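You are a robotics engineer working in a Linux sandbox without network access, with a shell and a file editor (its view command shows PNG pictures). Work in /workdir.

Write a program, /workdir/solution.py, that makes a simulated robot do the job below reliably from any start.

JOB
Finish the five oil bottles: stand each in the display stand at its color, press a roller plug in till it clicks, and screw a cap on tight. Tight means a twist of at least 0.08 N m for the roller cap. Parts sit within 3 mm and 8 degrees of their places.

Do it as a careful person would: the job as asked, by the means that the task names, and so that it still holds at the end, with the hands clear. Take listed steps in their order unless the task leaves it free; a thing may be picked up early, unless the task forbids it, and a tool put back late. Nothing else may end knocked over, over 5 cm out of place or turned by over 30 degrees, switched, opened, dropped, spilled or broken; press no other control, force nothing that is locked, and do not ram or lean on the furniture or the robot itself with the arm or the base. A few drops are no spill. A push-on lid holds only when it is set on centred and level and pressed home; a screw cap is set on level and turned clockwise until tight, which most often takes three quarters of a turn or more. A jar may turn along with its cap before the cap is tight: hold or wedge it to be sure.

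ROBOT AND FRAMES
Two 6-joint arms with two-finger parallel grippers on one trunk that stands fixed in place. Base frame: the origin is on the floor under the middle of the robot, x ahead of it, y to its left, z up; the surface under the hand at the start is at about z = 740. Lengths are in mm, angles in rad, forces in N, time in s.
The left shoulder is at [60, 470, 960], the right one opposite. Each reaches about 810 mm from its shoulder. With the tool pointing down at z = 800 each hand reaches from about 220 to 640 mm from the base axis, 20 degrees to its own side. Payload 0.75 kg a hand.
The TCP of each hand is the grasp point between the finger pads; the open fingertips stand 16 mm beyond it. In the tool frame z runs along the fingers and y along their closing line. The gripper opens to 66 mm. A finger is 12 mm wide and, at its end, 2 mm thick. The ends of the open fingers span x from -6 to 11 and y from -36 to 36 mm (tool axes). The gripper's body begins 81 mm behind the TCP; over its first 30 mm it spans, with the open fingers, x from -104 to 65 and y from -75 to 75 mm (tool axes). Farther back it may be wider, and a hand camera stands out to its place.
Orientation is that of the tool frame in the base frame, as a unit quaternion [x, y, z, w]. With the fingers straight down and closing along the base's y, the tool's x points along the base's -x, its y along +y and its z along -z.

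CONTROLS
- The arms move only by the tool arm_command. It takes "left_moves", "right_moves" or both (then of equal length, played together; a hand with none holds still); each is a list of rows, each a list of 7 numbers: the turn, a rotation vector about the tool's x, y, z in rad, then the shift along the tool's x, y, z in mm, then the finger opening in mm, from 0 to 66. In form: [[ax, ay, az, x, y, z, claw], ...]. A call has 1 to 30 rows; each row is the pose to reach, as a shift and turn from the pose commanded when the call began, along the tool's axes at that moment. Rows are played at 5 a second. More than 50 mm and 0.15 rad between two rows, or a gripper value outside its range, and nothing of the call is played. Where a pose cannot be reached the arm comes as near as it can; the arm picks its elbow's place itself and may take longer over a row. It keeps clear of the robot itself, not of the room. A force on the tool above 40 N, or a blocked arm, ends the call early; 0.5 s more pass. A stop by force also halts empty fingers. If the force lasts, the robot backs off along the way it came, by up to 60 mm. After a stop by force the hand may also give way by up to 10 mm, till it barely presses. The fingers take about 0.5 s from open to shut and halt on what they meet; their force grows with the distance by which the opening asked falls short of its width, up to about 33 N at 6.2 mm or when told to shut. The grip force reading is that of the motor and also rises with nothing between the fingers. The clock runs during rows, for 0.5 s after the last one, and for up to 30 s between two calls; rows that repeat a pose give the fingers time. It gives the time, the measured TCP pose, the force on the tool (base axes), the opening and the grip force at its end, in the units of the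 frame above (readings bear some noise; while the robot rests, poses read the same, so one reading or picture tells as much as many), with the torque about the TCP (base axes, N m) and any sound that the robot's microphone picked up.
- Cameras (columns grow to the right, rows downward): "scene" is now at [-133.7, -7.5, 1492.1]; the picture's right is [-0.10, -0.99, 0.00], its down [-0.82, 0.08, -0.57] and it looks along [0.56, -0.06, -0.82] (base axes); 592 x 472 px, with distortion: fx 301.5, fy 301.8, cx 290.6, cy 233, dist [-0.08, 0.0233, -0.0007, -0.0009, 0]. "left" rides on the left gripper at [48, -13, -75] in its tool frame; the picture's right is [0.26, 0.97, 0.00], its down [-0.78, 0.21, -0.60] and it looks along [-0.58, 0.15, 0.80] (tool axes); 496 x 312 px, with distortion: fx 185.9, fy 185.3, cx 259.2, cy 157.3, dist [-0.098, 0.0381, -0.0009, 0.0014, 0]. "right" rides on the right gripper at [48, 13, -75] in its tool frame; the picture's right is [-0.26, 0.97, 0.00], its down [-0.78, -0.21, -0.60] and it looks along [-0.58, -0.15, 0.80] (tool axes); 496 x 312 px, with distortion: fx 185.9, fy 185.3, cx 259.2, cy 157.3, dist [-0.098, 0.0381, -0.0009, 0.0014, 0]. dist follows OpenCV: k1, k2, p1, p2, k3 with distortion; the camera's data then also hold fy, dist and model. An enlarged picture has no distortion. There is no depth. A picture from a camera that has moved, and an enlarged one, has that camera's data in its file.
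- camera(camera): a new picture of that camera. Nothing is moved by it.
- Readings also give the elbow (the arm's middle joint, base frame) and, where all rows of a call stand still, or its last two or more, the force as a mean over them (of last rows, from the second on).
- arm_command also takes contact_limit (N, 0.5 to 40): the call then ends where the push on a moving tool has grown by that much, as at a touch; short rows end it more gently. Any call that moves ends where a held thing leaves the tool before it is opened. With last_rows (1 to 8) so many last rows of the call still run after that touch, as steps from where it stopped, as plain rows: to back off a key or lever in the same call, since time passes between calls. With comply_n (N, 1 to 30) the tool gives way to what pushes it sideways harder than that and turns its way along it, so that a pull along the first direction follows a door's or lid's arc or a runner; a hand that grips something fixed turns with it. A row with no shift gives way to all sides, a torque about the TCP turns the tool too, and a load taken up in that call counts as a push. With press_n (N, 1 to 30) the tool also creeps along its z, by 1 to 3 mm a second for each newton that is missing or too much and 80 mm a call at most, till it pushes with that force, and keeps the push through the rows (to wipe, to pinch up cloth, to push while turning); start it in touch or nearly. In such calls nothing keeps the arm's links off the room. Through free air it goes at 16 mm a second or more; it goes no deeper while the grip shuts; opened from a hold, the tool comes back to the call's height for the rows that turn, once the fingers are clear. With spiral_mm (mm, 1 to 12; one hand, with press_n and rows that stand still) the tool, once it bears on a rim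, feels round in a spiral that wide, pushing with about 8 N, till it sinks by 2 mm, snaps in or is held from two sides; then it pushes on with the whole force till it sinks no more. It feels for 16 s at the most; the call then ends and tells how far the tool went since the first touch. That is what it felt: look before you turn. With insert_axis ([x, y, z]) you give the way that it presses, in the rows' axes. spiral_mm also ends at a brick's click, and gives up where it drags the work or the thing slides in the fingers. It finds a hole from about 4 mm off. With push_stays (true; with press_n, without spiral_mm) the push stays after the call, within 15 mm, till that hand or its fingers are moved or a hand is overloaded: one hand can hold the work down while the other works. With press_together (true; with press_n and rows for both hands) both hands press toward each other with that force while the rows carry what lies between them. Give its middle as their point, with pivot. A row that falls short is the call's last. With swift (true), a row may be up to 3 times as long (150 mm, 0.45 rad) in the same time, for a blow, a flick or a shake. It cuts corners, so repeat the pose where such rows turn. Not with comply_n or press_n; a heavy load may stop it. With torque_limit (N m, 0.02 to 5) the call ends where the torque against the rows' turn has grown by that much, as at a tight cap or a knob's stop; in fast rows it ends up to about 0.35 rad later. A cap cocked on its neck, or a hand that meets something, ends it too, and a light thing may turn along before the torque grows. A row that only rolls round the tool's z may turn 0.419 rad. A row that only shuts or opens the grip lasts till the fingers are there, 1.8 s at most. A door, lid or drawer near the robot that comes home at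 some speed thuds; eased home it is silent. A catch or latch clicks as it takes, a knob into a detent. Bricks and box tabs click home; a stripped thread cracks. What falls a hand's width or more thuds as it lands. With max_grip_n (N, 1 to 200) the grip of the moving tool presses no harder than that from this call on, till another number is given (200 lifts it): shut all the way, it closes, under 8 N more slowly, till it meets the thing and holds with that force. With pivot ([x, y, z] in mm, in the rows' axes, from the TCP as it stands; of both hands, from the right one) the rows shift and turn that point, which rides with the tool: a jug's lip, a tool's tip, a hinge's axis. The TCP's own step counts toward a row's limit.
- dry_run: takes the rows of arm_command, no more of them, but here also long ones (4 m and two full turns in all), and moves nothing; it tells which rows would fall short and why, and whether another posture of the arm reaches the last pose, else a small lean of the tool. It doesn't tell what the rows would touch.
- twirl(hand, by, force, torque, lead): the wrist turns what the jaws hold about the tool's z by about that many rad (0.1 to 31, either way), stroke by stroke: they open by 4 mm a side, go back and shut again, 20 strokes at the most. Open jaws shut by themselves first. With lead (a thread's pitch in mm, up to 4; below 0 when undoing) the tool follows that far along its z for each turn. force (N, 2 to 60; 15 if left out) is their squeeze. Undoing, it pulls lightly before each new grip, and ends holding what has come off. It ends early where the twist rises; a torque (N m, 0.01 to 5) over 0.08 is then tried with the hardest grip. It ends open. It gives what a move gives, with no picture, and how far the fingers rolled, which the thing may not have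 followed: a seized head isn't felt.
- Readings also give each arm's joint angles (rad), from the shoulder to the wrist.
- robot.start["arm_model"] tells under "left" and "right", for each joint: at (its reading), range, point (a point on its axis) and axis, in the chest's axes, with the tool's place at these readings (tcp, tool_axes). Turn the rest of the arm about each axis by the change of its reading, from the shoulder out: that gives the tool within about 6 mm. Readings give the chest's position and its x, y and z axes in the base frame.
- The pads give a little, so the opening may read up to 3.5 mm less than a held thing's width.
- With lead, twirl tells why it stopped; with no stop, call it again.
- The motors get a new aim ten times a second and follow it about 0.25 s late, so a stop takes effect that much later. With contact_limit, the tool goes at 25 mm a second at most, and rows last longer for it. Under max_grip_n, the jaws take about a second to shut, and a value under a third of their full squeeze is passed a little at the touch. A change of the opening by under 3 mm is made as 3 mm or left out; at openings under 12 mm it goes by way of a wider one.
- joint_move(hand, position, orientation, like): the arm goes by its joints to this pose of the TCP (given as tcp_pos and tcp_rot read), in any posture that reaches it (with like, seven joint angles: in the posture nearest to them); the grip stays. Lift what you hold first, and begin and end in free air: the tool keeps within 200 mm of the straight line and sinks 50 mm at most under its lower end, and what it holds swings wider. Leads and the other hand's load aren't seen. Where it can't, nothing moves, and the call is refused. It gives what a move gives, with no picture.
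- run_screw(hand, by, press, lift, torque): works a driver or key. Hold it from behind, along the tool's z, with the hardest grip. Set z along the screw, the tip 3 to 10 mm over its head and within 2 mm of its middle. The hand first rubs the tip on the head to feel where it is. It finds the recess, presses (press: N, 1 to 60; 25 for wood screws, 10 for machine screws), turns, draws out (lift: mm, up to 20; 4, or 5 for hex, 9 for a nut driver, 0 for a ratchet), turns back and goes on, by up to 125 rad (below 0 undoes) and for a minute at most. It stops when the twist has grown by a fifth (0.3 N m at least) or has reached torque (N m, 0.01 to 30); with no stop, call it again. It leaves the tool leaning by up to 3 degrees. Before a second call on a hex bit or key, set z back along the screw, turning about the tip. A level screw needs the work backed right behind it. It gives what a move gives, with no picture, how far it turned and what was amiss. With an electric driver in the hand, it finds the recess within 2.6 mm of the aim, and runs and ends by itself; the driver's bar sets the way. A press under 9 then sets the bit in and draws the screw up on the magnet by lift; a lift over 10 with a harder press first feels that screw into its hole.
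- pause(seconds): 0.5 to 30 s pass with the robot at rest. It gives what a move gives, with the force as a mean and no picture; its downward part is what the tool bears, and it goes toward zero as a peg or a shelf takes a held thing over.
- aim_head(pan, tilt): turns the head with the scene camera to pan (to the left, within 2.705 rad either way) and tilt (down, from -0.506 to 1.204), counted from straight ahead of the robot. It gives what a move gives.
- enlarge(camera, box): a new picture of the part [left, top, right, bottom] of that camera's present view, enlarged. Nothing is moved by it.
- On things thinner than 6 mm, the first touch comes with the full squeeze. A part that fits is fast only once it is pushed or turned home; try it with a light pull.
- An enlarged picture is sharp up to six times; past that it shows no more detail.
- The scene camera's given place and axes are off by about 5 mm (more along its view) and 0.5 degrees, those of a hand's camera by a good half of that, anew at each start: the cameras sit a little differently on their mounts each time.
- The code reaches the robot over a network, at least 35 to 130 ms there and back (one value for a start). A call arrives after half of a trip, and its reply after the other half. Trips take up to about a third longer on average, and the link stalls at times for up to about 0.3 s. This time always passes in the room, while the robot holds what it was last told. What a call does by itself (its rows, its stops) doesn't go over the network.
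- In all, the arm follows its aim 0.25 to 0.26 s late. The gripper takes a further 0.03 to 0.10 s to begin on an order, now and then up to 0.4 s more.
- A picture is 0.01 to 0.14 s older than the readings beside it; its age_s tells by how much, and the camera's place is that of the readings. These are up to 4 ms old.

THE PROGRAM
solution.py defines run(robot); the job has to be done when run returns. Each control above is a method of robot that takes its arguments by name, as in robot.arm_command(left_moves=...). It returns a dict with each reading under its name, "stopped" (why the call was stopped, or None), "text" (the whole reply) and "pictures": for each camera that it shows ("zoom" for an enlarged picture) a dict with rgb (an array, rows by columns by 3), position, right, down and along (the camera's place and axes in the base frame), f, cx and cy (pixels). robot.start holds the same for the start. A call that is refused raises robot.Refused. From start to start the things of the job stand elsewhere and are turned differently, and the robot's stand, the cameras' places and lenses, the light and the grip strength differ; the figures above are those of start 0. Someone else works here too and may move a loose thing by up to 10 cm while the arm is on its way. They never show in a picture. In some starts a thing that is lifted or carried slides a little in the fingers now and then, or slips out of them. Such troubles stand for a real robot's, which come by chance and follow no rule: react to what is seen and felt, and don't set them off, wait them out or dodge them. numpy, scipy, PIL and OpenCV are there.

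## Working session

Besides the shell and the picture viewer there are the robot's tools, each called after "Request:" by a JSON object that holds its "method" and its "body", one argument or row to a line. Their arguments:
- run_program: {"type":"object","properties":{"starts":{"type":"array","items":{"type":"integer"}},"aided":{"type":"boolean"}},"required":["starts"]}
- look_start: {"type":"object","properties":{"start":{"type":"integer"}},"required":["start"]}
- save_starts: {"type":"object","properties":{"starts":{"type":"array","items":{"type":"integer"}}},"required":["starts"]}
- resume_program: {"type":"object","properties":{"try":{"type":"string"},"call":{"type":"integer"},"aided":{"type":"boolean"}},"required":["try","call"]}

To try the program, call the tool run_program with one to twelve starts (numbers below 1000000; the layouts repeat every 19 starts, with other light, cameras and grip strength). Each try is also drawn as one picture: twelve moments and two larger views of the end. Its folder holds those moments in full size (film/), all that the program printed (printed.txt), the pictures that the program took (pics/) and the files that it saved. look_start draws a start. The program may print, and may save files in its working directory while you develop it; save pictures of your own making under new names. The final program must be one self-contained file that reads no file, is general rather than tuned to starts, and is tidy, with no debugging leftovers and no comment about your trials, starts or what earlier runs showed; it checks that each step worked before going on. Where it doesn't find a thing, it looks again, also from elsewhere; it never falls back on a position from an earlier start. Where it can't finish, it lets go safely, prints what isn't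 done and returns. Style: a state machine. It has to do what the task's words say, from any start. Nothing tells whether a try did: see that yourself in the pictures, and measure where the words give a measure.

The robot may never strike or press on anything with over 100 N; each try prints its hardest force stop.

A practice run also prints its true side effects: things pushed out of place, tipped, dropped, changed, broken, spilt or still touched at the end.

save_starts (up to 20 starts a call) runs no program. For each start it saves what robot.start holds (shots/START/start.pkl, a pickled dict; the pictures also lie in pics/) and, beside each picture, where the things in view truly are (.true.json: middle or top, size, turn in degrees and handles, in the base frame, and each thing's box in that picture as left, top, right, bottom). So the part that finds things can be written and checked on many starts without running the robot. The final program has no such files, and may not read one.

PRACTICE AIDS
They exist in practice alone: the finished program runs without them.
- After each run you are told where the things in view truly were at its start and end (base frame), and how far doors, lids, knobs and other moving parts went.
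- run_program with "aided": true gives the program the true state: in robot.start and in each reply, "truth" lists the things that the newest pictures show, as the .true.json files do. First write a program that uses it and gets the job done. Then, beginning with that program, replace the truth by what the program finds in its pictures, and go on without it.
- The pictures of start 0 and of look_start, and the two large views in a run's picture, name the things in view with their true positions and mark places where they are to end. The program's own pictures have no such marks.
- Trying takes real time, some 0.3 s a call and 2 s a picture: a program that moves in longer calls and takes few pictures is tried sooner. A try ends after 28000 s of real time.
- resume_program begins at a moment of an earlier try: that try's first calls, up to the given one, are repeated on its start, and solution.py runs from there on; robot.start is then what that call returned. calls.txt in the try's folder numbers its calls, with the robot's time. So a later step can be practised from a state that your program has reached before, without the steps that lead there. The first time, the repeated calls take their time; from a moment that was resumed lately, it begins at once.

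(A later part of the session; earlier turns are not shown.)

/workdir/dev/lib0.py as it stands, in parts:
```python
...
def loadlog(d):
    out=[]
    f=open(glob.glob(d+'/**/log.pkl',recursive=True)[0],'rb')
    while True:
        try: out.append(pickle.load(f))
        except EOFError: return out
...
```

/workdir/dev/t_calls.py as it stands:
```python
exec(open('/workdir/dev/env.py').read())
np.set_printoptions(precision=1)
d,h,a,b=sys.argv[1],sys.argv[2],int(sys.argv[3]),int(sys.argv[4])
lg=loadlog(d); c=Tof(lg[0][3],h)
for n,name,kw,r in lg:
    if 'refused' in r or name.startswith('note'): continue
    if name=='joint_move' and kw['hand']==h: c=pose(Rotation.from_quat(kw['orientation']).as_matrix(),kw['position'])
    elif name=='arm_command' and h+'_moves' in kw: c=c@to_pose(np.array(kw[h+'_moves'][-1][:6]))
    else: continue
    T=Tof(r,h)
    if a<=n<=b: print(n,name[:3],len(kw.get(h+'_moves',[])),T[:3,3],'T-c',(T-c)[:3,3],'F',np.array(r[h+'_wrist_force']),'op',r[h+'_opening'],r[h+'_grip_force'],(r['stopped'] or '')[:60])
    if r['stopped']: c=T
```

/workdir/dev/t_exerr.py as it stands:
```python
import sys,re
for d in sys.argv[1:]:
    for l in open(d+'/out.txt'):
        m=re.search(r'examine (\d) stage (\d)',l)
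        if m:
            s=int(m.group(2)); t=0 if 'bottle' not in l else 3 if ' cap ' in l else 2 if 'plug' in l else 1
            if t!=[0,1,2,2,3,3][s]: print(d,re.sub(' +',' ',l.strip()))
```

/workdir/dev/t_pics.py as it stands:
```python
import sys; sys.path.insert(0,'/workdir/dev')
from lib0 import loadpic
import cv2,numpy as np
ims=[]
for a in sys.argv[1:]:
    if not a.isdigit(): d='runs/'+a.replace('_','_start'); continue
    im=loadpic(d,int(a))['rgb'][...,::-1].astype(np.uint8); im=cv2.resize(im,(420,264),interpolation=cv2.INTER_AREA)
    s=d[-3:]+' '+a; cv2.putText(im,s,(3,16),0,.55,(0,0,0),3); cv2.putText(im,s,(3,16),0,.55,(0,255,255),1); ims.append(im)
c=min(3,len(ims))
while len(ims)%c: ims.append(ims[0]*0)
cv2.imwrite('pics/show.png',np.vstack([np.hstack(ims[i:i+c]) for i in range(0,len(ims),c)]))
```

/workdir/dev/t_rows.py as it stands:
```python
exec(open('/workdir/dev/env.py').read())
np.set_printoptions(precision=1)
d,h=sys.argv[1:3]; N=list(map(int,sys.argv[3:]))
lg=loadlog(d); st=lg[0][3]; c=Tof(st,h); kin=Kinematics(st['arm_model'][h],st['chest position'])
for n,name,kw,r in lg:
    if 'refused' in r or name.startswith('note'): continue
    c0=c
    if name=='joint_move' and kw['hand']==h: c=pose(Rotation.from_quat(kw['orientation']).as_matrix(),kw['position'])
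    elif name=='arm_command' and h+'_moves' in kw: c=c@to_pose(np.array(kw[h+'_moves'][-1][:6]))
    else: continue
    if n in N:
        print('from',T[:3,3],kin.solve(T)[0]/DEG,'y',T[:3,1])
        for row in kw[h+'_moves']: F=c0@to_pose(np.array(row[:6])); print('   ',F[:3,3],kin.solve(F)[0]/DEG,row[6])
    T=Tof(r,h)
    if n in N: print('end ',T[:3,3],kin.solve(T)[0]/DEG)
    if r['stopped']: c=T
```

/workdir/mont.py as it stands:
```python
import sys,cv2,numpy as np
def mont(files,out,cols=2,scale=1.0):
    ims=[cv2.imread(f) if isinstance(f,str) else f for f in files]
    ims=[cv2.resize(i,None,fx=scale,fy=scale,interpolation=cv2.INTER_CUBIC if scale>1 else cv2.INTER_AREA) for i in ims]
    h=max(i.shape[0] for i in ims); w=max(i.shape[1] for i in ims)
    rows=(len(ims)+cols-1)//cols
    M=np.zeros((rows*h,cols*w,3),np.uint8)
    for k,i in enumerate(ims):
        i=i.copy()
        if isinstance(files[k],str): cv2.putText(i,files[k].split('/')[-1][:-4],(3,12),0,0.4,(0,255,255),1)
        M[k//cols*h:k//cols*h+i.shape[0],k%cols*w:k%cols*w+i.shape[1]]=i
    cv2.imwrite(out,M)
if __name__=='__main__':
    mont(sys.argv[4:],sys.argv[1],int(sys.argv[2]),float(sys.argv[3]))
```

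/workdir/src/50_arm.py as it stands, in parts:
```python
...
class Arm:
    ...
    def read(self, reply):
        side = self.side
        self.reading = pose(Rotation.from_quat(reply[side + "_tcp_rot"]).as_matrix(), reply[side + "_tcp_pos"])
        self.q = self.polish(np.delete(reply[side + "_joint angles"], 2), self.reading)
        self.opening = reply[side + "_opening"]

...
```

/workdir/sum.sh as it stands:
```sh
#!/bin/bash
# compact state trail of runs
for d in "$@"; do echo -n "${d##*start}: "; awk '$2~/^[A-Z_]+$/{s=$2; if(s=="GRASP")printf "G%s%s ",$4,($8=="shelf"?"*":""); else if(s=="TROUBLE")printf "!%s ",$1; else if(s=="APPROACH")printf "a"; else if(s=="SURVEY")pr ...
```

Request:
{"method": "run_program", "body": {
  "starts": [85,86,87,88,89,90,91,92,93,94,96,100],
  "aided": true
}}

```text
start 85: the program ran to its end; ended at 2154 s after 957 calls; force stops 0; side effects: none; picture: runs/036_start85/film.png
truly, at the start (base frame, mm): lavender blend bottle middle [278.0, 39.0, 783.0], turned 19.0 degrees; mint blend bottle middle [256.0, 272.0, 774.0], turned 37.0 degrees; rose blend bottle middle [285.0, -22.0, 783.0], turned -77.0 degrees; lemon blend bottle middle [256.0, 169.0, 783.0], turned 100.0 degrees; juniper blend bottle middle [350.0, 113.0, 783.0], turned 134.0 degrees; roller plug middle [323.0, -125.0, 756.0], turned -147.0 degrees; roller cap middle [386.0, -208.0, 759.0], turned 179.0 degrees; roller plug middle [351.0, -188.0, 756.0], turned 31.0 degrees; roller cap middle [414.0, -270.0, 759.0], turned 98.0 degrees; roller plug middle [302.0, -240.0, 765.0], turned 0.0 degrees; roller cap middle [371.0, -367.0, 759.0], turned 109.0 degrees; roller plug middle [302.0, -285.0, 765.0], turned 0.0 degrees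; roller cap middle [520.0, -194.0, 759.0], turned -53.0 degrees; roller plug middle [267.0, -354.0, 756.0], turned -108.0 degrees; roller cap middle [512.0, -312.0, 759.0], turned -177.0 degrees; display stand middle [432.0, -60.0, 763.0], turned -90.0 degrees
truly, at the end (base frame, mm): lavender blend bottle middle [437.0, 33.0, 791.0], turned 134.0 degrees; mint blend bottle middle [437.0, -14.0, 791.0], turned 61.0 degrees; rose blend bottle middle [436.0, -61.0, 791.0], turned 10.0 degrees; lemon blend bottle middle [436.0, -108.0, 791.0], turned -32.0 degrees; juniper blend bottle middle [436.0, -155.0, 791.0], turned 37.0 degrees; roller cap middle [436.0, -155.0, 829.0], turned 51.0 degrees; roller cap middle [437.0, -14.0, 829.0], turned 32.0 degrees; roller cap middle [436.0, -61.0, 829.0], turned 47.0 degrees; roller cap middle [436.0, -108.0, 829.0], turned 44.0 degrees; roller cap middle [437.0, 33.0, 829.0], turned 41.0 degrees
insert: the plug would not go in
check: the stand is not where it was
tighten: the right arm stopped in row 26 (right hand): the held thing left the tool; the commanded pose is now the measured one
All five bottles stand at their colours, plugged and capped.

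start 86: the program ran to its end; ended at 1709 s after 689 calls; force stops 0; side effects: none; picture: runs/036_start86/film.png
truly, at the start (base frame, mm): lavender blend bottle middle [367.0, 121.0, 787.0], turned 0.0 degrees; mint blend bottle middle [317.0, 354.0, 750.0], turned 176.0 degrees; rose blend bottle middle [258.0, 19.0, 750.0], turned 91.0 degrees; lemon blend bottle middle [327.0, 253.0, 783.0], turned -9.0 degrees; juniper blend bottle middle [303.0, 215.0, 783.0], turned 100.0 degrees; roller plug middle [328.0, -30.0, 756.0], turned -87.0 degrees; roller cap middle [397.0, -195.0, 759.0], turned -14.0 degrees; roller plug middle [324.0, -76.0, 756.0], turned 146.0 degrees; roller cap middle [402.0, -248.0, 759.0], turned -9.0 degrees; roller plug middle [301.0, -190.0, 756.0], turned 158.0 degrees; roller cap middle [415.0, -304.0, 759.0], turned 95.0 degrees; roller plug middle [352.0, -235.0, 765.0], turned 0.0 degrees; roller cap middle [574.0, -179.0, 759.0], turned -179.0 degrees; roller plug middle [352.0, -280.0, 765.0], turned 0.0 degrees; roller cap middle [552.0, -255.0, 759.0], turned -92.0 degrees; bottling board middle [437.0, -10.0, 752.0], turned -90.0 degrees
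truly, at the end (base frame, mm): lavender blend bottle middle [482.0, 82.0, 791.0], turned -152.0 degrees; mint blend bottle middle [482.0, 35.0, 791.0], turned -4.0 degrees; rose blend bottle middle [481.0, -12.0, 791.0], turned -175.0 degrees; lemon blend bottle middle [481.0, -60.0, 791.0], turned -83.0 degrees; juniper blend bottle middle [479.0, -106.0, 791.0], turned -156.0 degrees; roller cap middle [482.0, 82.0, 829.0], turned 40.0 degrees; roller cap middle [481.0, -12.0, 829.0], turned 26.0 degrees; roller cap middle [481.0, -60.0, 829.0], turned -16.0 degrees; roller cap middle [479.0, -106.0, 829.0], turned 143.0 degrees; roller cap middle [482.0, 35.0, 829.0], turned -7.0 degrees
All five bottles stand at their colours, plugged and capped.

start 87: the program ran to its end; ended at 1761 s after 740 calls; force stops 0; side effects: none; picture: runs/036_start87/film.png
truly, at the start (base frame, mm): lavender blend bottle middle [306.0, 99.0, 750.0], turned -92.0 degrees; mint blend bottle middle [418.0, 294.0, 774.0], turned -15.0 degrees; rose blend bottle middle [356.0, 6.0, 783.0], turned 145.0 degrees; lemon blend bottle middle [372.0, 195.0, 783.0], turned -65.0 degrees; juniper blend bottle middle [417.0, 119.0, 787.0], turned 36.0 degrees; roller plug middle [315.0, -157.0, 747.0], turned 135.0 degrees; roller cap middle [464.0, -195.0, 759.0], turned 38.0 degrees; roller plug middle [362.0, -219.0, 756.0], turned 127.0 degrees; roller cap middle [487.0, -285.0, 765.0], turned 0.0 degrees; roller plug middle [402.0, -240.0, 765.0], turned 0.0 degrees; roller cap middle [487.0, -335.0, 765.0], turned 0.0 degrees; roller plug middle [370.0, -260.0, 756.0], turned -82.0 degrees; roller cap middle [557.0, -235.0, 765.0], turned 0.0 degrees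; roller plug middle [349.0, -302.0, 756.0], turned 177.0 degrees; roller cap middle [604.0, -286.0, 759.0], turned 97.0 degrees; bottling board middle [487.0, -60.0, 752.0], turned -90.0 degrees
truly, at the end (base frame, mm): lavender blend bottle middle [528.0, 34.0, 791.0], turned 113.0 degrees; mint blend bottle middle [528.0, -13.0, 791.0], turned -61.0 degrees; rose blend bottle middle [527.0, -60.0, 791.0], turned 142.0 degrees; lemon blend bottle middle [526.0, -107.0, 791.0], turned -82.0 degrees; juniper blend bottle middle [526.0, -153.0, 791.0], turned -23.0 degrees; roller cap middle [526.0, -107.0, 829.0], turned -21.0 degrees; roller cap middle [528.0, -13.0, 829.0], turned -156.0 degrees; roller cap middle [528.0, 34.0, 829.0], turned 36.0 degrees; roller cap middle [527.0, -60.0, 829.0], turned -94.0 degrees; roller cap middle [526.0, -153.0, 829.0], turned 10.0 degrees
All five bottles stand at their colours, plugged and capped.

start 88: the program ran to its end; ended at 1766 s after 707 calls; force stops 0; side effects: none; picture: runs/036_start88/film.png
truly, at the start (base frame, mm): lavender blend bottle middle [386.0, -65.0, 783.0], turned -128.0 degrees; mint blend bottle middle [372.0, 199.0, 750.0], turned 179.0 degrees; rose blend bottle middle [384.0, -106.0, 783.0], turned 21.0 degrees; lemon blend bottle middle [371.0, 121.0, 783.0], turned 63.0 degrees; juniper blend bottle middle [451.0, -11.0, 783.0], turned 175.0 degrees; roller plug middle [369.0, -216.0, 756.0], turned 14.0 degrees; roller cap middle [500.0, -313.0, 759.0], turned 36.0 degrees; roller plug middle [324.0, -299.0, 747.0], turned -126.0 degrees; roller cap middle [510.0, -378.0, 759.0], turned 100.0 degrees; roller plug middle [425.0, -318.0, 756.0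], turned -8.0 degrees; roller cap middle [495.0, -420.0, 759.0], turned -27.0 degrees; roller plug middle [430.0, -380.0, 756.0], turned 146.0 degrees; roller cap middle [596.0, -311.0, 759.0], turned 55.0 degrees; roller plug middle [431.0, -412.0, 756.0], turned -136.0 degrees; roller cap middle [599.0, -374.0, 759.0], turned -66.0 degrees; bottling board middle [487.0, -160.0, 752.0], turned -90.0 degrees
truly, at the end (base frame, mm): lavender blend bottle middle [530.0, -70.0, 791.0], turned 114.0 degrees; mint blend bottle middle [528.0, -117.0, 791.0], turned -93.0 degrees; rose blend bottle middle [525.0, -163.0, 791.0], turned 15.0 degrees; lemon blend bottle middle [522.0, -211.0, 791.0], turned 55.0 degrees; juniper blend bottle middle [520.0, -258.0, 791.0], turned -154.0 degrees; roller plug middle [528.0, -117.0, 830.0], turned -112.0 degrees; roller cap middle [528.0, -117.0, 829.0], turned -22.0 degrees; roller plug middle [531.0, -70.0, 831.0], turned -163.0 degrees; roller cap middle [525.0, -163.0, 829.0], turned 16.0 degrees; roller cap middle [530.0, -70.0, 829.0], turned 55.0 degrees; roller cap middle [520.0, -258.0, 829.0], turned 128.0 degrees; roller cap middle [522.0, -211.0, 829.0], turned 161.0 degrees
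check: the stand is not where it was
All five bottles stand at their colours, plugged and capped.

start 89: the program ran to its end; ended at 1697 s after 686 calls; force stops 0; side effects: none; picture: runs/036_start89/film.png
truly, at the start (base frame, mm): lavender blend bottle middle [367.0, 121.0, 787.0], turned 0.0 degrees; mint blend bottle middle [376.0, 344.0, 750.0], turned -180.0 degrees; rose blend bottle middle [393.0, 29.0, 783.0], turned -92.0 degrees; lemon blend bottle middle [314.0, 249.0, 783.0], turned 108.0 degrees; juniper blend bottle middle [283.0, 152.0, 774.0], turned 17.0 degrees; roller plug middle [384.0, -102.0, 756.0], turned 46.0 degrees; roller cap middle [437.0, -185.0, 765.0], turned 0.0 degrees; roller plug middle [409.0, -137.0, 756.0], turned 109.0 degrees; roller cap middle [437.0, -235.0, 765.0], turned 0.0 degrees; roller plug middle [403.0, -195.0, 756.0], turned -15.0 degrees; roller cap middle [437.0, -285.0, 765.0], turned 0.0 degrees; roller plug middle [352.0, -235.0, 765.0], turned 0.0 degrees; roller cap middle [540.0, -182.0, 759.0], turned -172.0 degrees; roller plug middle [385.0, -352.0, 747.0], turned -87.0 degrees; roller cap middle [633.0, -312.0, 750.0], turned 144.0 degrees; display stand middle [482.0, -10.0, 763.0], turned -90.0 degrees
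truly, at the end (base frame, mm): lavender blend bottle middle [485.0, 84.0, 791.0], turned 48.0 degrees; mint blend bottle middle [484.0, 37.0, 791.0], turned -42.0 degrees; rose blend bottle middle [483.0, -10.0, 791.0], turned -143.0 degrees; lemon blend bottle middle [483.0, -57.0, 791.0], turned -61.0 degrees; juniper blend bottle middle [482.0, -104.0, 791.0], turned -101.0 degrees; roller cap middle [484.0, 37.0, 829.0], turned -42.0 degrees; roller cap middle [483.0, -10.0, 829.0], turned -25.0 degrees; roller cap middle [483.0, -57.0, 829.0], turned -80.0 degrees; roller cap middle [485.0, 84.0, 829.0], turned 98.0 degrees; roller cap middle [482.0, -104.0, 829.0], turned 43.0 degrees
All five bottles stand at their colours, plugged and capped.

start 90: the program ran to its end; ended at 1755 s after 756 calls; force stops 0; side effects: none; picture: runs/036_start90/film.png
truly, at the start (base frame, mm): lavender blend bottle middle [423.0, 75.0, 783.0], turned 24.0 degrees; mint blend bottle middle [480.0, 251.0, 783.0], turned -81.0 degrees; rose blend bottle middle [420.0, -27.0, 783.0], turned -114.0 degrees; lemon blend bottle middle [383.0, 151.0, 774.0], turned 166.0 degrees; juniper blend bottle middle [424.0, 112.0, 783.0], turned 104.0 degrees; roller plug middle [463.0, -99.0, 756.0], turned -51.0 degrees; roller cap middle [537.0, -235.0, 765.0], turned 0.0 degrees; roller plug middle [372.0, -156.0, 747.0], turned 112.0 degrees; roller cap middle [498.0, -283.0, 759.0], turned 132.0 degrees; roller plug middle [409.0, -237.0, 756.0], turned 67.0 degrees; roller cap middle [525.0, -414.0, 750.0], turned -157.0 degrees; roller plug middle [403.0, -269.0, 756.0], turned 1.0 degrees; roller cap middle [607.0, -235.0, 765.0], turned 0.0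 degrees; roller plug middle [359.0, -339.0, 747.0], turned -168.0 degrees; roller cap middle [599.0, -274.0, 759.0], turned 50.0 degrees; bottling board middle [537.0, -60.0, 752.0], turned -90.0 degrees
truly, at the end (base frame, mm): lavender blend bottle middle [573.0, 32.0, 791.0], turned -41.0 degrees; mint blend bottle middle [572.0, -15.0, 791.0], turned 32.0 degrees; rose blend bottle middle [572.0, -62.0, 791.0], turned 116.0 degrees; lemon blend bottle middle [571.0, -109.0, 791.0], turned 50.0 degrees; juniper blend bottle middle [570.0, -156.0, 791.0], turned 49.0 degrees; roller plug middle [570.0, -156.0, 830.0], turned 109.0 degrees; roller cap middle [572.0, -15.0, 829.0], turned -161.0 degrees; roller plug middle [571.0, -109.0, 830.0], turned 103.0 degrees; roller cap middle [571.0, -109.0, 829.0], turned 124.0 degrees; roller cap middle [573.0, 32.0, 829.0], turned -4.0 degrees; roller cap middle [572.0, -62.0, 829.0], turned -92.0 degrees; roller cap middle [570.0, -156.0, 829.0], turned 107.0 degrees
All five bottles stand at their colours, plugged and capped.

start 91: the program ran to its end; ended at 1820 s after 758 calls; force stops 1, the hardest at 40 N; side effects: none; picture: runs/036_start91/film.png
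truly, at the start (base frame, mm): lavender blend bottle middle [212.0, 99.0, 750.0], turned -89.0 degrees; mint blend bottle middle [293.0, 289.0, 774.0], turned -57.0 degrees; rose blend bottle middle [235.0, 41.0, 774.0], turned -175.0 degrees; lemon blend bottle middle [212.0, 192.0, 750.0], turned 94.0 degrees; juniper blend bottle middle [317.0, 119.0, 787.0], turned 36.0 degrees; roller cap middle [360.0, -205.0, 759.0], turned 23.0 degrees; roller plug middle [264.0, -206.0, 756.0], turned 144.0 degrees; roller cap middle [387.0, -285.0, 765.0], turned 0.0 degrees; roller plug middle [302.0, -240.0, 765.0], turned 0.0 degrees; roller cap middle [405.0, -346.0, 759.0], turned -31.0 degrees; roller plug middle [302.0, -285.0, 765.0], turned 0.0 degrees; roller cap middle [497.0, -177.0, 759.0], turned 86.0 degrees; roller plug middle [344.0, -324.0, 756.0], turned -2.0 degrees; roller cap middle [452.0, -266.0, 759.0], turned -175.0 degrees; display stand middle [432.0, -60.0, 763.0], turned -90.0 degrees; bottling board middle [387.0, -60.0, 752.0], turned -90.0 degrees
truly, at the end (base frame, mm): lavender blend bottle middle [434.0, 38.0, 791.0], turned 124.0 degrees; mint blend bottle middle [434.0, -9.0, 791.0], turned -102.0 degrees; rose blend bottle middle [433.0, -56.0, 791.0], turned -136.0 degrees; lemon blend bottle middle [432.0, -103.0, 791.0], turned -133.0 degrees; juniper blend bottle middle [431.0, -150.0, 791.0], turned -77.0 degrees; roller cap middle [434.0, 38.0, 829.0], turned 46.0 degrees; roller cap middle [434.0, -9.0, 829.0], turned -142.0 degrees; roller cap middle [433.0, -56.0, 829.0], turned 51.0 degrees; roller cap middle [431.0, -150.0, 829.0], turned 57.0 degrees; roller cap middle [432.0, -103.0, 829.0], turned 56.0 degrees
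All five bottles stand at their colours, plugged and capped.

start 92: the program ran to its end; ended at 1738 s after 720 calls; force stops 0; side effects: none; picture: runs/036_start92/film.png
truly, at the start (base frame, mm): lavender blend bottle middle [302.0, 24.0, 750.0], turned 89.0 degrees; mint blend bottle middle [411.0, 272.0, 774.0], turned -17.0 degrees; rose blend bottle middle [356.0, -26.0, 783.0], turned -113.0 degrees; lemon blend bottle middle [305.0, 200.0, 750.0], turned 86.0 degrees; juniper blend bottle middle [359.0, 87.0, 783.0], turned 61.0 degrees; roller plug middle [466.0, -168.0, 756.0], turned -79.0 degrees; roller cap middle [487.0, -235.0, 765.0], turned 0.0 degrees; roller plug middle [402.0, -195.0, 765.0], turned 0.0 degrees; roller cap middle [487.0, -285.0, 765.0], turned 0.0 degrees; roller plug middle [306.0, -213.0, 747.0], turned -92.0 degrees; roller cap middle [487.0, -335.0, 765.0], turned 0.0 degrees; roller plug middle [307.0, -304.0, 747.0], turned 1.0 degrees; roller cap middle [575.0, -213.0, 759.0], turned -121.0 degrees; roller plug middle [393.0, -393.0, 747.0], turned 167.0 degrees; roller cap middle [552.0, -315.0, 759.0], turned 74.0 degrees; bottling board middle [487.0, -60.0, 752.0], turned -90.0 degrees
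truly, at the end (base frame, mm): lavender blend bottle middle [530.0, 33.0, 791.0], turned -80.0 degrees; mint blend bottle middle [530.0, -14.0, 791.0], turned -70.0 degrees; rose blend bottle middle [529.0, -61.0, 791.0], turned -154.0 degrees; lemon blend bottle middle [529.0, -108.0, 791.0], turned -140.0 degrees; juniper blend bottle middle [529.0, -155.0, 791.0], turned -106.0 degrees; roller cap middle [530.0, -14.0, 829.0], turned -144.0 degrees; roller cap middle [530.0, 33.0, 829.0], turned 22.0 degrees; roller cap middle [529.0, -61.0, 829.0], turned -174.0 degrees; roller cap middle [529.0, -155.0, 829.0], turned 12.0 degrees; roller cap middle [529.0, -108.0, 829.0], turned 26.0 degrees
All five bottles stand at their colours, plugged and capped.

start 93: the program ran to its end; ended at 1911 s after 777 calls; force stops 0; side effects: none; picture: runs/036_start93/film.png
truly, at the start (base frame, mm): lavender blend bottle middle [251.0, 77.0, 750.0], turned 85.0 degrees; mint blend bottle middle [260.0, 182.0, 750.0], turned -90.0 degrees; rose blend bottle middle [419.0, 46.0, 783.0], turned 29.0 degrees; lemon blend bottle middle [310.0, 144.0, 783.0], turned -97.0 degrees; juniper blend bottle middle [367.0, 119.0, 787.0], turned 36.0 degrees; roller plug middle [384.0, -99.0, 756.0], turned 86.0 degrees; roller cap middle [456.0, -213.0, 759.0], turned -62.0 degrees; roller plug middle [381.0, -165.0, 756.0], turned -125.0 degrees; roller cap middle [452.0, -284.0, 759.0], turned 122.0 degrees; roller plug middle [305.0, -252.0, 756.0], turned 111.0 degrees; roller cap middle [437.0, -335.0, 765.0], turned 0.0 degrees; roller plug middle [384.0, -284.0, 756.0], turned -59.0 degrees; roller cap middle [515.0, -226.0, 759.0], turned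 144.0 degrees; roller plug middle [404.0, -389.0, 747.0], turned 97.0 degrees; roller cap middle [606.0, -312.0, 750.0], turned -14.0 degrees; bottling board middle [437.0, -60.0, 752.0], turned -90.0 degrees
truly, at the end (base frame, mm): lavender blend bottle middle [483.0, 34.0, 791.0], turned 171.0 degrees; mint blend bottle middle [484.0, -14.0, 791.0], turned -132.0 degrees; rose blend bottle middle [484.0, -61.0, 791.0], turned -106.0 degrees; lemon blend bottle middle [483.0, -108.0, 791.0], turned 128.0 degrees; juniper blend bottle middle [484.0, -155.0, 791.0], turned -8.0 degrees; roller cap middle [483.0, -108.0, 829.0], turned 26.0 degrees; roller cap middle [483.0, 34.0, 829.0], turned -43.0 degrees; roller cap middle [484.0, -14.0, 829.0], turned -153.0 degrees; roller cap middle [484.0, -61.0, 829.0], turned -40.0 degrees; roller cap middle [484.0, -155.0, 829.0], turned -175.0 degrees
carry: the bottle does not sit in the fingers as expected
All five bottles stand at their colours, plugged and capped.

start 94: the program ran to its end; ended at 1910 s after 758 calls; force stops 0; side effects: none; picture: runs/036_start94/film.png
truly, at the start (base frame, mm): lavender blend bottle middle [516.0, 106.0, 783.0], turned 108.0 degrees; mint blend bottle middle [499.0, 268.0, 783.0], turned 102.0 degrees; rose blend bottle middle [417.0, 61.0, 783.0], turned -53.0 degrees; lemon blend bottle middle [467.0, 217.0, 787.0], turned 27.0 degrees; juniper blend bottle middle [370.0, 144.0, 774.0], turned 70.0 degrees; roller plug middle [442.0, -45.0, 756.0], turned 103.0 degrees; roller cap middle [537.0, -185.0, 765.0], turned 0.0 degrees; roller plug middle [490.0, -112.0, 756.0], turned 171.0 degrees; roller cap middle [563.0, -227.0,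 759.0], turned 88.0 degrees; roller plug middle [403.0, -167.0, 756.0], turned -34.0 degrees; roller cap middle [537.0, -285.0, 765.0], turned 0.0 degrees; roller plug middle [401.0, -232.0, 756.0], turned -168.0 degrees; roller cap middle [672.0, -190.0, 759.0], turned -28.0 degrees; roller plug middle [366.0, -255.0, 747.0], turned -82.0 degrees; roller cap middle [663.0, -252.0, 759.0], turned -6.0 degrees; bottling board middle [537.0, -10.0, 752.0], turned -90.0 degrees
truly, at the end (base frame, mm): lavender blend bottle middle [572.0, 80.0, 791.0], turned 6.0 degrees; mint blend bottle middle [572.0, 34.0, 791.0], turned -17.0 degrees; rose blend bottle middle [570.0, -14.0, 791.0], turned 159.0 degrees; lemon blend bottle middle [570.0, -61.0, 791.0], turned 4.0 degrees; juniper blend bottle middle [568.0, -108.0, 791.0], turned -19.0 degrees; roller cap middle [572.0, 34.0, 829.0], turned -68.0 degrees; roller cap middle [572.0, 80.0, 829.0], turned 44.0 degrees; roller cap middle [570.0, -14.0, 829.0], turned -123.0 degrees; roller cap middle [570.0, -61.0, 829.0], turned 44.0 degrees; roller cap middle [568.0, -108.0, 829.0], turned 39.0 degrees
All five bottles stand at their colours, plugged and capped.

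start 96: the program ran to its end; ended at 1925 s after 764 calls; force stops 0; side effects: none; picture: runs/036_start96/film.png
truly, at the start (base frame, mm): lavender blend bottle middle [308.0, 154.0, 783.0], turned 16.0 degrees; mint blend bottle middle [405.0, 263.0, 783.0], turned 121.0 degrees; rose blend bottle middle [380.0, 6.0, 783.0], turned -163.0 degrees; lemon blend bottle middle [331.0, 240.0, 783.0], turned -94.0 degrees; juniper blend bottle middle [410.0, 189.0, 783.0], turned 103.0 degrees; roller plug middle [370.0, -64.0, 756.0], turned -65.0 degrees; roller cap middle [426.0, -158.0, 759.0], turned -6.0 degrees; roller plug middle [397.0, -116.0, 756.0], turned -97.0 degrees; roller cap middle [437.0, -235.0, 765.0], turned 0.0 degrees; roller plug middle [327.0, -191.0, 756.0], turned -21.0 degrees; roller cap middle [437.0, -285.0, 765.0], turned 0.0 degrees; roller plug middle [406.0, -210.0, 756.0], turned 88.0 degrees; roller cap middle [529.0, -192.0, 759.0], turned -27.0 degrees; roller plug middle [352.0, -345.0, 747.0], turned -125.0 degrees; roller cap middle [594.0, -251.0, 750.0], turned 88.0 degrees; bottling board middle [437.0, -10.0, 752.0], turned -90.0 degrees
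truly, at the end (base frame, mm): lavender blend bottle middle [487.0, 82.0, 791.0], turned -109.0 degrees; mint blend bottle middle [486.0, 34.0, 791.0], turned 146.0 degrees; rose blend bottle middle [486.0, -13.0, 791.0], turned 53.0 degrees; lemon blend bottle middle [485.0, -60.0, 791.0], turned -58.0 degrees; juniper blend bottle middle [485.0, -107.0, 791.0], turned 13.0 degrees; roller cap middle [485.0, -60.0, 829.0], turned -13.0 degrees; roller cap middle [486.0, -13.0, 829.0], turned -17.0 degrees; roller cap middle [486.0, 34.0, 829.0], turned 29.0 degrees; roller cap middle [487.0, 82.0, 829.0], turned 65.0 degrees; roller cap middle [485.0, -107.0, 829.0], turned 60.0 degrees
All five bottles stand at their colours, plugged and capped.

start 100: the program ran to its end; ended at 1775 s after 715 calls; force stops 0; side effects: roller plug2 on the floor; picture: runs/036_start100/film.png
truly, at the start (base frame, mm): lavender blend bottle middle [219.0, 2.0, 774.0], turned -140.0 degrees; mint blend bottle middle [318.0, 179.0, 774.0], turned 138.0 degrees; rose blend bottle middle [286.0, -127.0, 783.0], turned 116.0 degrees; lemon blend bottle middle [230.0, 80.0, 774.0], turned 90.0 degrees; juniper blend bottle middle [269.0, 27.0, 783.0], turned -121.0 degrees; roller plug middle [279.0, -216.0, 756.0], turned -81.0 degrees; roller cap middle [342.0, -344.0, 759.0], turned 134.0 degrees; roller plug middle [229.0, -235.0, 747.0], turned 174.0 degrees; roller cap middle [348.0, -399.0, 759.0], turned -72.0 degrees; roller cap middle [363.0, -445.0, 759.0], turned -56.0 degrees; roller plug middle [266.0, -365.0, 756.0], turned 135.0 degrees; roller cap middle [427.0, -330.0, 759.0], turned -22.0 degrees; roller plug middle [268.0, -464.0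, 756.0], turned -35.0 degrees; roller cap middle [517.0, -368.0, 759.0], turned 155.0 degrees; display stand middle [432.0, -160.0, 763.0], turned -90.0 degrees; bottling board middle [387.0, -160.0, 752.0], turned -90.0 degrees
truly, at the end (base frame, mm): lavender blend bottle middle [435.0, -69.0, 791.0], turned -63.0 degrees; mint blend bottle middle [435.0, -116.0, 791.0], turned 6.0 degrees; rose blend bottle middle [434.0, -163.0, 791.0], turned 106.0 degrees; lemon blend bottle middle [434.0, -210.0, 791.0], turned -9.0 degrees; juniper blend bottle middle [433.0, -257.0, 791.0], turned -152.0 degrees; roller plug middle [435.0, -69.0, 830.0], turned 108.0 degrees; roller cap middle [434.0, -210.0, 829.0], turned 49.0 degrees; roller plug middle [434.0, -210.0, 830.0], turned -26.0 degrees; roller cap middle [347.0, -399.0, 759.0], turned -72.0 degrees; roller cap middle [434.0, -163.0, 829.0], turned 164.0 degrees; roller plug middle [434.0, -163.0, 830.0], turned 150.0 degrees; roller cap middle [435.0, -69.0, 829.0], turned 48.0 degrees; roller plug middle [435.0, -116.0, 830.0], turned 68.0 degrees; roller cap middle [435.0, -116.0, 829.0], turned 44.0 degrees; display stand middle [426.0, -163.0, 763.0], turned -91.0 degrees; bottling board middle [387.0, -160.0, 752.0], turned -90.0 degrees
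no plug within reach is left for place 1
Not done: place 1 has no plug
```

```bash
cd /workdir; ./sum.sh runs/036_start{85,88,91,93,100} | cut -c1-330; python3 dev/t_stat.py runs/036_start* | cut -c1-200 | head -15; for d in runs/036*; do echo -n "${d:14}: $(grep -o "heard: .*" $d/out.txt | sort | uniq -c | tr -s ' \n' ' '); "; done; python3 dev/t_exerr.py runs/036*
```

```text
85: SV aGb3 aGb4 aGb2 aGb1 aGb0 aGp aGp aGp* aGp aGp* aGp !418 SV aGp aGp* aGp aGc sst !647 SV aGc sst aGc sst aGc* aGc sst !842 SV st aGc* aGc sst R  957 END [5, 5, 5, 5, 5] t2153 cpu 260
88: SV aGb4 aGb2 aGb1 aGb0 aGb3* aGb3 aGp aGp* aGp aaGp aaGp* aGp aGp* aGp aGp* aGp aGc sst !447 SV aGc sst aGc sst aGc sst aGc* aGc sst R  707 END [5, 5, 5, 5, 5] t1766 cpu 214
91: SV aGb3 aGb2 aGb0 aGb4* aGb4 aGb1* aGb1 aGp PH PH aGp aGp aGp aGp* aGp aGc sst aGc sst aGc sst aGc* aGc sst aGc* aGc sst R  758 END [5, 5, 5, 5, 5] t1820 cpu 164
93: SV aGb2 aGb1 aGb0 aGb3* aGb3 aGb4* aGb4 !180 SV aGb4 aGp aGp* aGp aGp* aGp aGp* aGp aGp* aGp aGc sst aGc sst aGc* aGc sst aGc* aGc sst aGc* aGc sst R  777 END [5, 5, 5, 5, 5] t1911 cpu 236
100: SV aGb3 aGb2 aGb1 aGb0 SV SEARCH aGb4 aGp* aGp aGp* aGp aGp* aGp aGp* aGp aGp* aSV SEARCH aGc sst aGc sst aGc sst aGc* aGc sst R  715 END [1, 5, 5, 5, 5] t1774 cpu 253
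runs/036_start100 rel [0, 0, 0, -1] IT7 IT6 IT5 IT7
runs/036_start85 rel [1, 0, 0, 1, -1] IT4 IT5 IF4 IT4 IF4 IF4 IF4 IF4 IF4 IF4 IF4 IF4 IF4 IF4 IF4 IF4 IF4 IT4 IF4 IT6
runs/036_start86 rel [0, 0, -1, 0, 0] IT7 IT3 IT7 IT7 IT3
runs/036_start87 rel [-1, 0, 1, 0, 0] IF4 IT6 IT5 IT6 IF7 PT3 IF7 PT6
runs/036_start88 rel [0, 0, 0, 0, 0] IT4 IT5 IT5 IT3 IT3
runs/036_start89 rel [1, -1, 0, -1, 1] IT6 IT3 IT4 IF4 IT3 IT4
runs/036_start90 rel [0, 0, -1, 0, 0] IF4 IT3 IT3 IT5 IF4 IF7 PT7 IF4 IT7
runs/036_start91 rel [0, 0, 0, 0, 0] IF4 IF7 PF8 PT2 IT5 IT5 IT6 IT4
runs/036_start92 rel [-1, -1, 0, 0, 1] IF4 IT6 IT6 IT7 IT3 IT6
runs/036_start93 rel [0, -1, 1, 1, 0] IT4 IT6 IT5 IF4 IT5 IT6
runs/036_start94 rel [1, -1, 0, 0, 0] IT3 IT5 IT5 IT7 IT3
runs/036_start96 rel [0, 0, 0, 0, -1] IT5 IT7 IT7 IF7 PF7 PT7 IT4
b [(1, 57), (2, 3)]
p [(1, 48), (2, 10), (6, 1), (8, 1)]
c [(1, 59)]
100:  4 heard: snap 2 heard: thud ; 85:  5 heard: snap ; 86:  5 heard: snap ; 87:  5 heard: snap ; 88:  5 heard: snap ; 89:  5 heard: snap ; 90:  5 heard: snap ; 91:  5 heard: snap ; 92:  5 heard: snap ; 93:  5 heard: snap ; 94:  5 heard: snap ; 96:  5 heard: snap ; 
```

```bash
cd /workdir && grep -E "GRASP.* p |heard|SHELVE|SURVEY|SEARCH|-p " runs/036_start100/out.txt | sed 's/  */ /g; s/=[a-z][0-9]* [^;]*;//g' | cut -c1-150 | head -50
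```

```text
 41 SURVEY t94 
 146 SURVEY t346 
 156 SEARCH t351 
 193 GRASP t455 p 282,-221L-170 0.71 -> shelf p 489,-445L-120 0.00 right cost 1.3 lean 90 skew 0 open 29
 201 SHELVE t476 
 209 GRASP t502 p 483,-441L-115 0.64 -> 4 right cost 0.2 lean 51 skew -0 open 29
 233 ! heard: snap
 241 GRASP t563 p 270,-469L-125 0.72 -> shelf p 489,-445L-120 0.00 right cost 1.2 lean 105 skew -0 open 29
 250 SHELVE t583 
 256 GRASP t601 p 488,-447L-119 0.67 -> 3 right cost 0.2 lean 51 skew 0 open 29
 278 ! heard: snap
 286 GRASP t657 p 268,-369L45 0.73 -> shelf p 489,-445L-120 0.00 right cost 1.3 lean 90 skew 0 open 26
 294 SHELVE t680 
 301 GRASP t700 p 486,-448L-120 0.65 -> 2 right cost 0.2 lean 51 skew 0 open 29
 321 ! heard: snap
 330 GRASP t757 p 231,-241L-99 0.71 -> shelf p 489,-445L-120 0.00 right cost 1.5 lean 90 skew -0 open 25
 339 SHELVE t778 
 346 GRASP t802 p 485,-446L-117 0.65 -> 1 right cost 0.2 lean 51 skew -0 open 29
 370 ! heard: snap
 379 GRASP t863 p 203,-310L103 0.69 -> shelf p 489,-445L-120 0.00 right cost 2.1 lean 90 skew 90 open 37
 380 ! heard: thud
 383 ! heard: thud
 387 SURVEY t879 
 397 SEARCH t887 
 642 SHELVE t1582 
```

```bash
cd /workdir && awk '$1>=374 && $1<=388' runs/036_start100/out.txt | sed 's/  */ /g' | cut -c1-200; python3 dev/t_calls.py runs/036_start100 right 375 386 | cut -c1-110; python3 dev/t_rows.py runs/036_start100 right 380 | tail -14; python3 dev/t_pics.py 036_100 377 378 381 382 384 385
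```

```text
 376 examine 1 stage 3 gap 0.7 bottle [ 0.0 0.4 791.0] t0 plug [ 0.0 0.4 830.0] t3 stand [ 429.0 -161.0 763.0] t0
 376 APPROACH t856 p 202,-310L104 0.71 -> shelf p 489,-445L-120 0.00 right cost 2.1 lean 90 skew 90 open 37
 379 obs =p 203,-310L103 0.69;
 379 GRASP t863 p 203,-310L103 0.69 -> shelf p 489,-445L-120 0.00 right cost 2.1 lean 90 skew 90 open 37
 380 ! heard: thud
 382 fit grasp share 0.00/1 [-0.1 0.0] [ 0.0 0.2 -0.0] err [-236.9 -97.7 -82.8] tilt 3/91
 382 APPROACH t873 p 202,-310L103 0.69 -> shelf p 489,-445L-120 0.00 right cost 2.1 lean 90 skew 90 open 37
 383 ! heard: thud
 386 obs
 387 obs =c 344,-349L44 0.83/0.0;
 387 SURVEY t879 
377 arm 15 [ 275.1 -280.2  880.2] T-c [-1.4 -2.3 -2.8] F [-7.9 -3.6  0.0] op 66.1 0.1 
380 arm 17 [ 208.7 -299.6  800.3] T-c [ 2.0 -1.1  0.3] F [2.1 0.6 4.4] op 42.9 0.1 
383 arm 9 [ 206.8 -300.4  879.9] T-c [-4.7 -4.0 -8.2] F [-0.2 -1.1 -7.7] op 42.9 0.0 
384 arm 12 [ 275.2 -281.9  880.3] T-c [-2.2 -2.4 -2.5] F [-8.4 -5.1  0.1] op 66.1 0.1 
    [ 248.0 -284.2  888.8] [ 36.3   9.6 117.6  11.4  79.3  18.0] 43.30000000000007
    [ 234.3 -288.2  888.2] [ 37.0   7.7 120.6  11.9  78.3  18.5] 43.30000000000007
    [ 220.5 -292.7  887.4] [ 37.8   5.7 123.6  12.4  77.2  18.9] 43.30000000000007
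    [ 206.8 -297.7  886.3] [ 38.6   3.8 126.6  12.9  76.2  19.4] 43.30000000000007
    [ 206.8 -297.6  886.2] [ 38.6   3.8 126.6  12.9  76.2  19.4] 43.30000000000007
    [ 205.4 -298.9  866.9] [ 38.6   7.3 127.3  13.0  73.5  18.5] 43.30000000000007
    [ 205.7 -298.8  853.5] [ 38.6   9.3 128.0  13.2  70.9  17.9] 43.30000000000007
    [ 205.9 -298.7  840.1] [ 38.6  11.4 128.5  13.4  68.3  17.3] 43.30000000000007
    [ 206.2 -298.7  826.8] [ 38.6  13.6 128.9  13.6  65.8  16.7] 43.30000000000007
    [ 206.4 -298.6  813.4] [ 38.6  15.9 129.2  13.9  63.2  16.1] 43.30000000000007
    [ 206.7 -298.5  800.0] [ 38.6  18.2 129.3  14.1  60.7  15.5] 43.30000000000007
    [ 206.7 -298.5  800.0] [ 38.6  18.2 129.3  14.1  60.7  15.5] 43.30000000000007
    [ 206.7 -298.5  800.0] [ 38.6  18.2 129.3  14.1  60.7  15.5] 43.30000000000007
end  [ 208.7 -299.6  800.3] [ 38.3  18.2 129.2  13.8  60.9  15.3]Traceback (most recent call last):
  File "/workdir/dev/t_pics.py", line 7, in <module>
    im=loadpic(d,int(a))['rgb'][...,::-1].astype(np.uint8); im=cv2.resize(im,(420,264),interpolation=cv2.INTER_AREA)
       ~~~~~~~^^^^^^^^^^
  File "/workdir/dev/lib0.py", line 25, in loadpic
    f=picmap(d)[n]
      ~~~~~~~~~^^^
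KeyError: 377
```

View /workdir/pics/show.png

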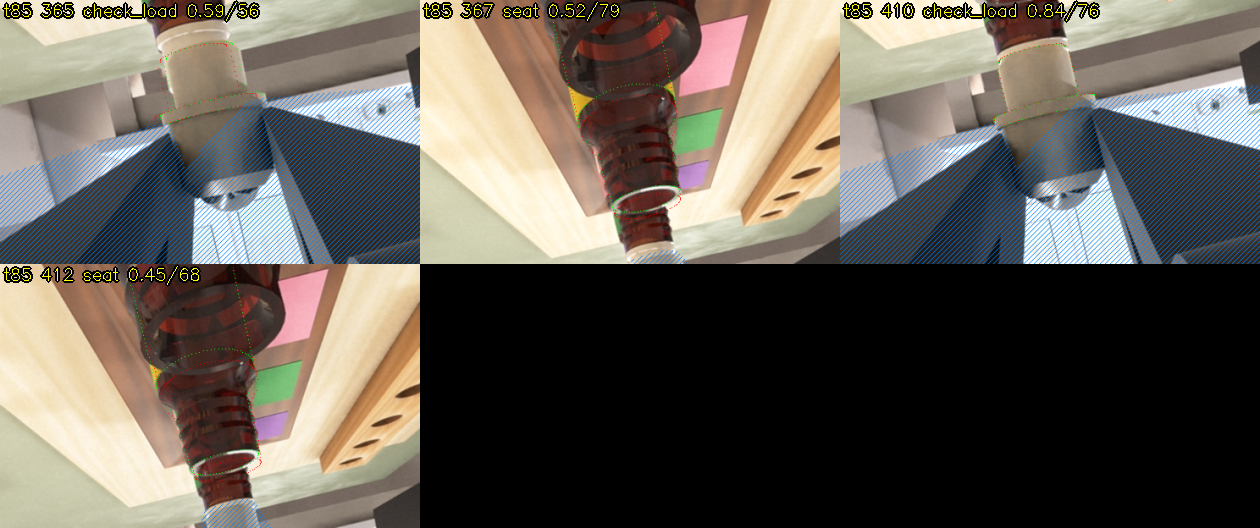

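```bash
cd /workdir && python3 dev/t_pics.py 036_100 378 379 381 382 385 386; python3 - <<'E'
exec(open('/workdir/dev/env.py').read())
last=None
for n,name,kw,r in loadlog('runs/036_start100'):
    if 'time_s' in r: t=r['time_s']
    for x in r.get('truth',[]):
        if 'plug' in x['name'] and x['centre'][0]<225 and x['centre'][1]<-270 and (n>370 or x['centre']!=last): print(n,name,t,x['centre'],x['yaw'],x['tilt']); last=x['centre']
    if 377<=n<=386 and 'time_s' in r: print('   ',n,name,r['time_s'])
E
ls runs/036_start100; cat runs/036_start100/printed.txt
```

```text
21 camera 45.2 [200.0, -305.0, 747.0] 19.0 93
    377 arm_command 863.5
378 camera 863.5 [200.0, -305.0, 747.0] 19.0 93
379 enlarge 863.5 [200.0, -305.0, 747.0] 19.0 93
    380 arm_command 873.1
    383 arm_command 876.1
    384 arm_command 879.4
413 enlarge 949.6 [-19.0, -788.0, 7.0] 121.0 93
414 arm_command 954.6 [-19.0, -788.0, 7.0] 121.0 93
415 camera 954.6 [-19.0, -788.0, 7.0] 121.0 93
416 enlarge 954.6 [-19.0, -788.0, 7.0] 121.0 93
417 arm_command 961.0 [-19.0, -788.0, 7.0] 121.0 93
418 arm_command 965.2 [-19.0, -788.0, 7.0] 121.0 93
419 camera 965.2 [-19.0, -788.0, 7.0] 121.0 93
calls.txt
film
film.png
log.pkl
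out.txt
pics
printed.txt
solution.py
no plug within reach is left for place 1
Not done: place 1 has no plug
```

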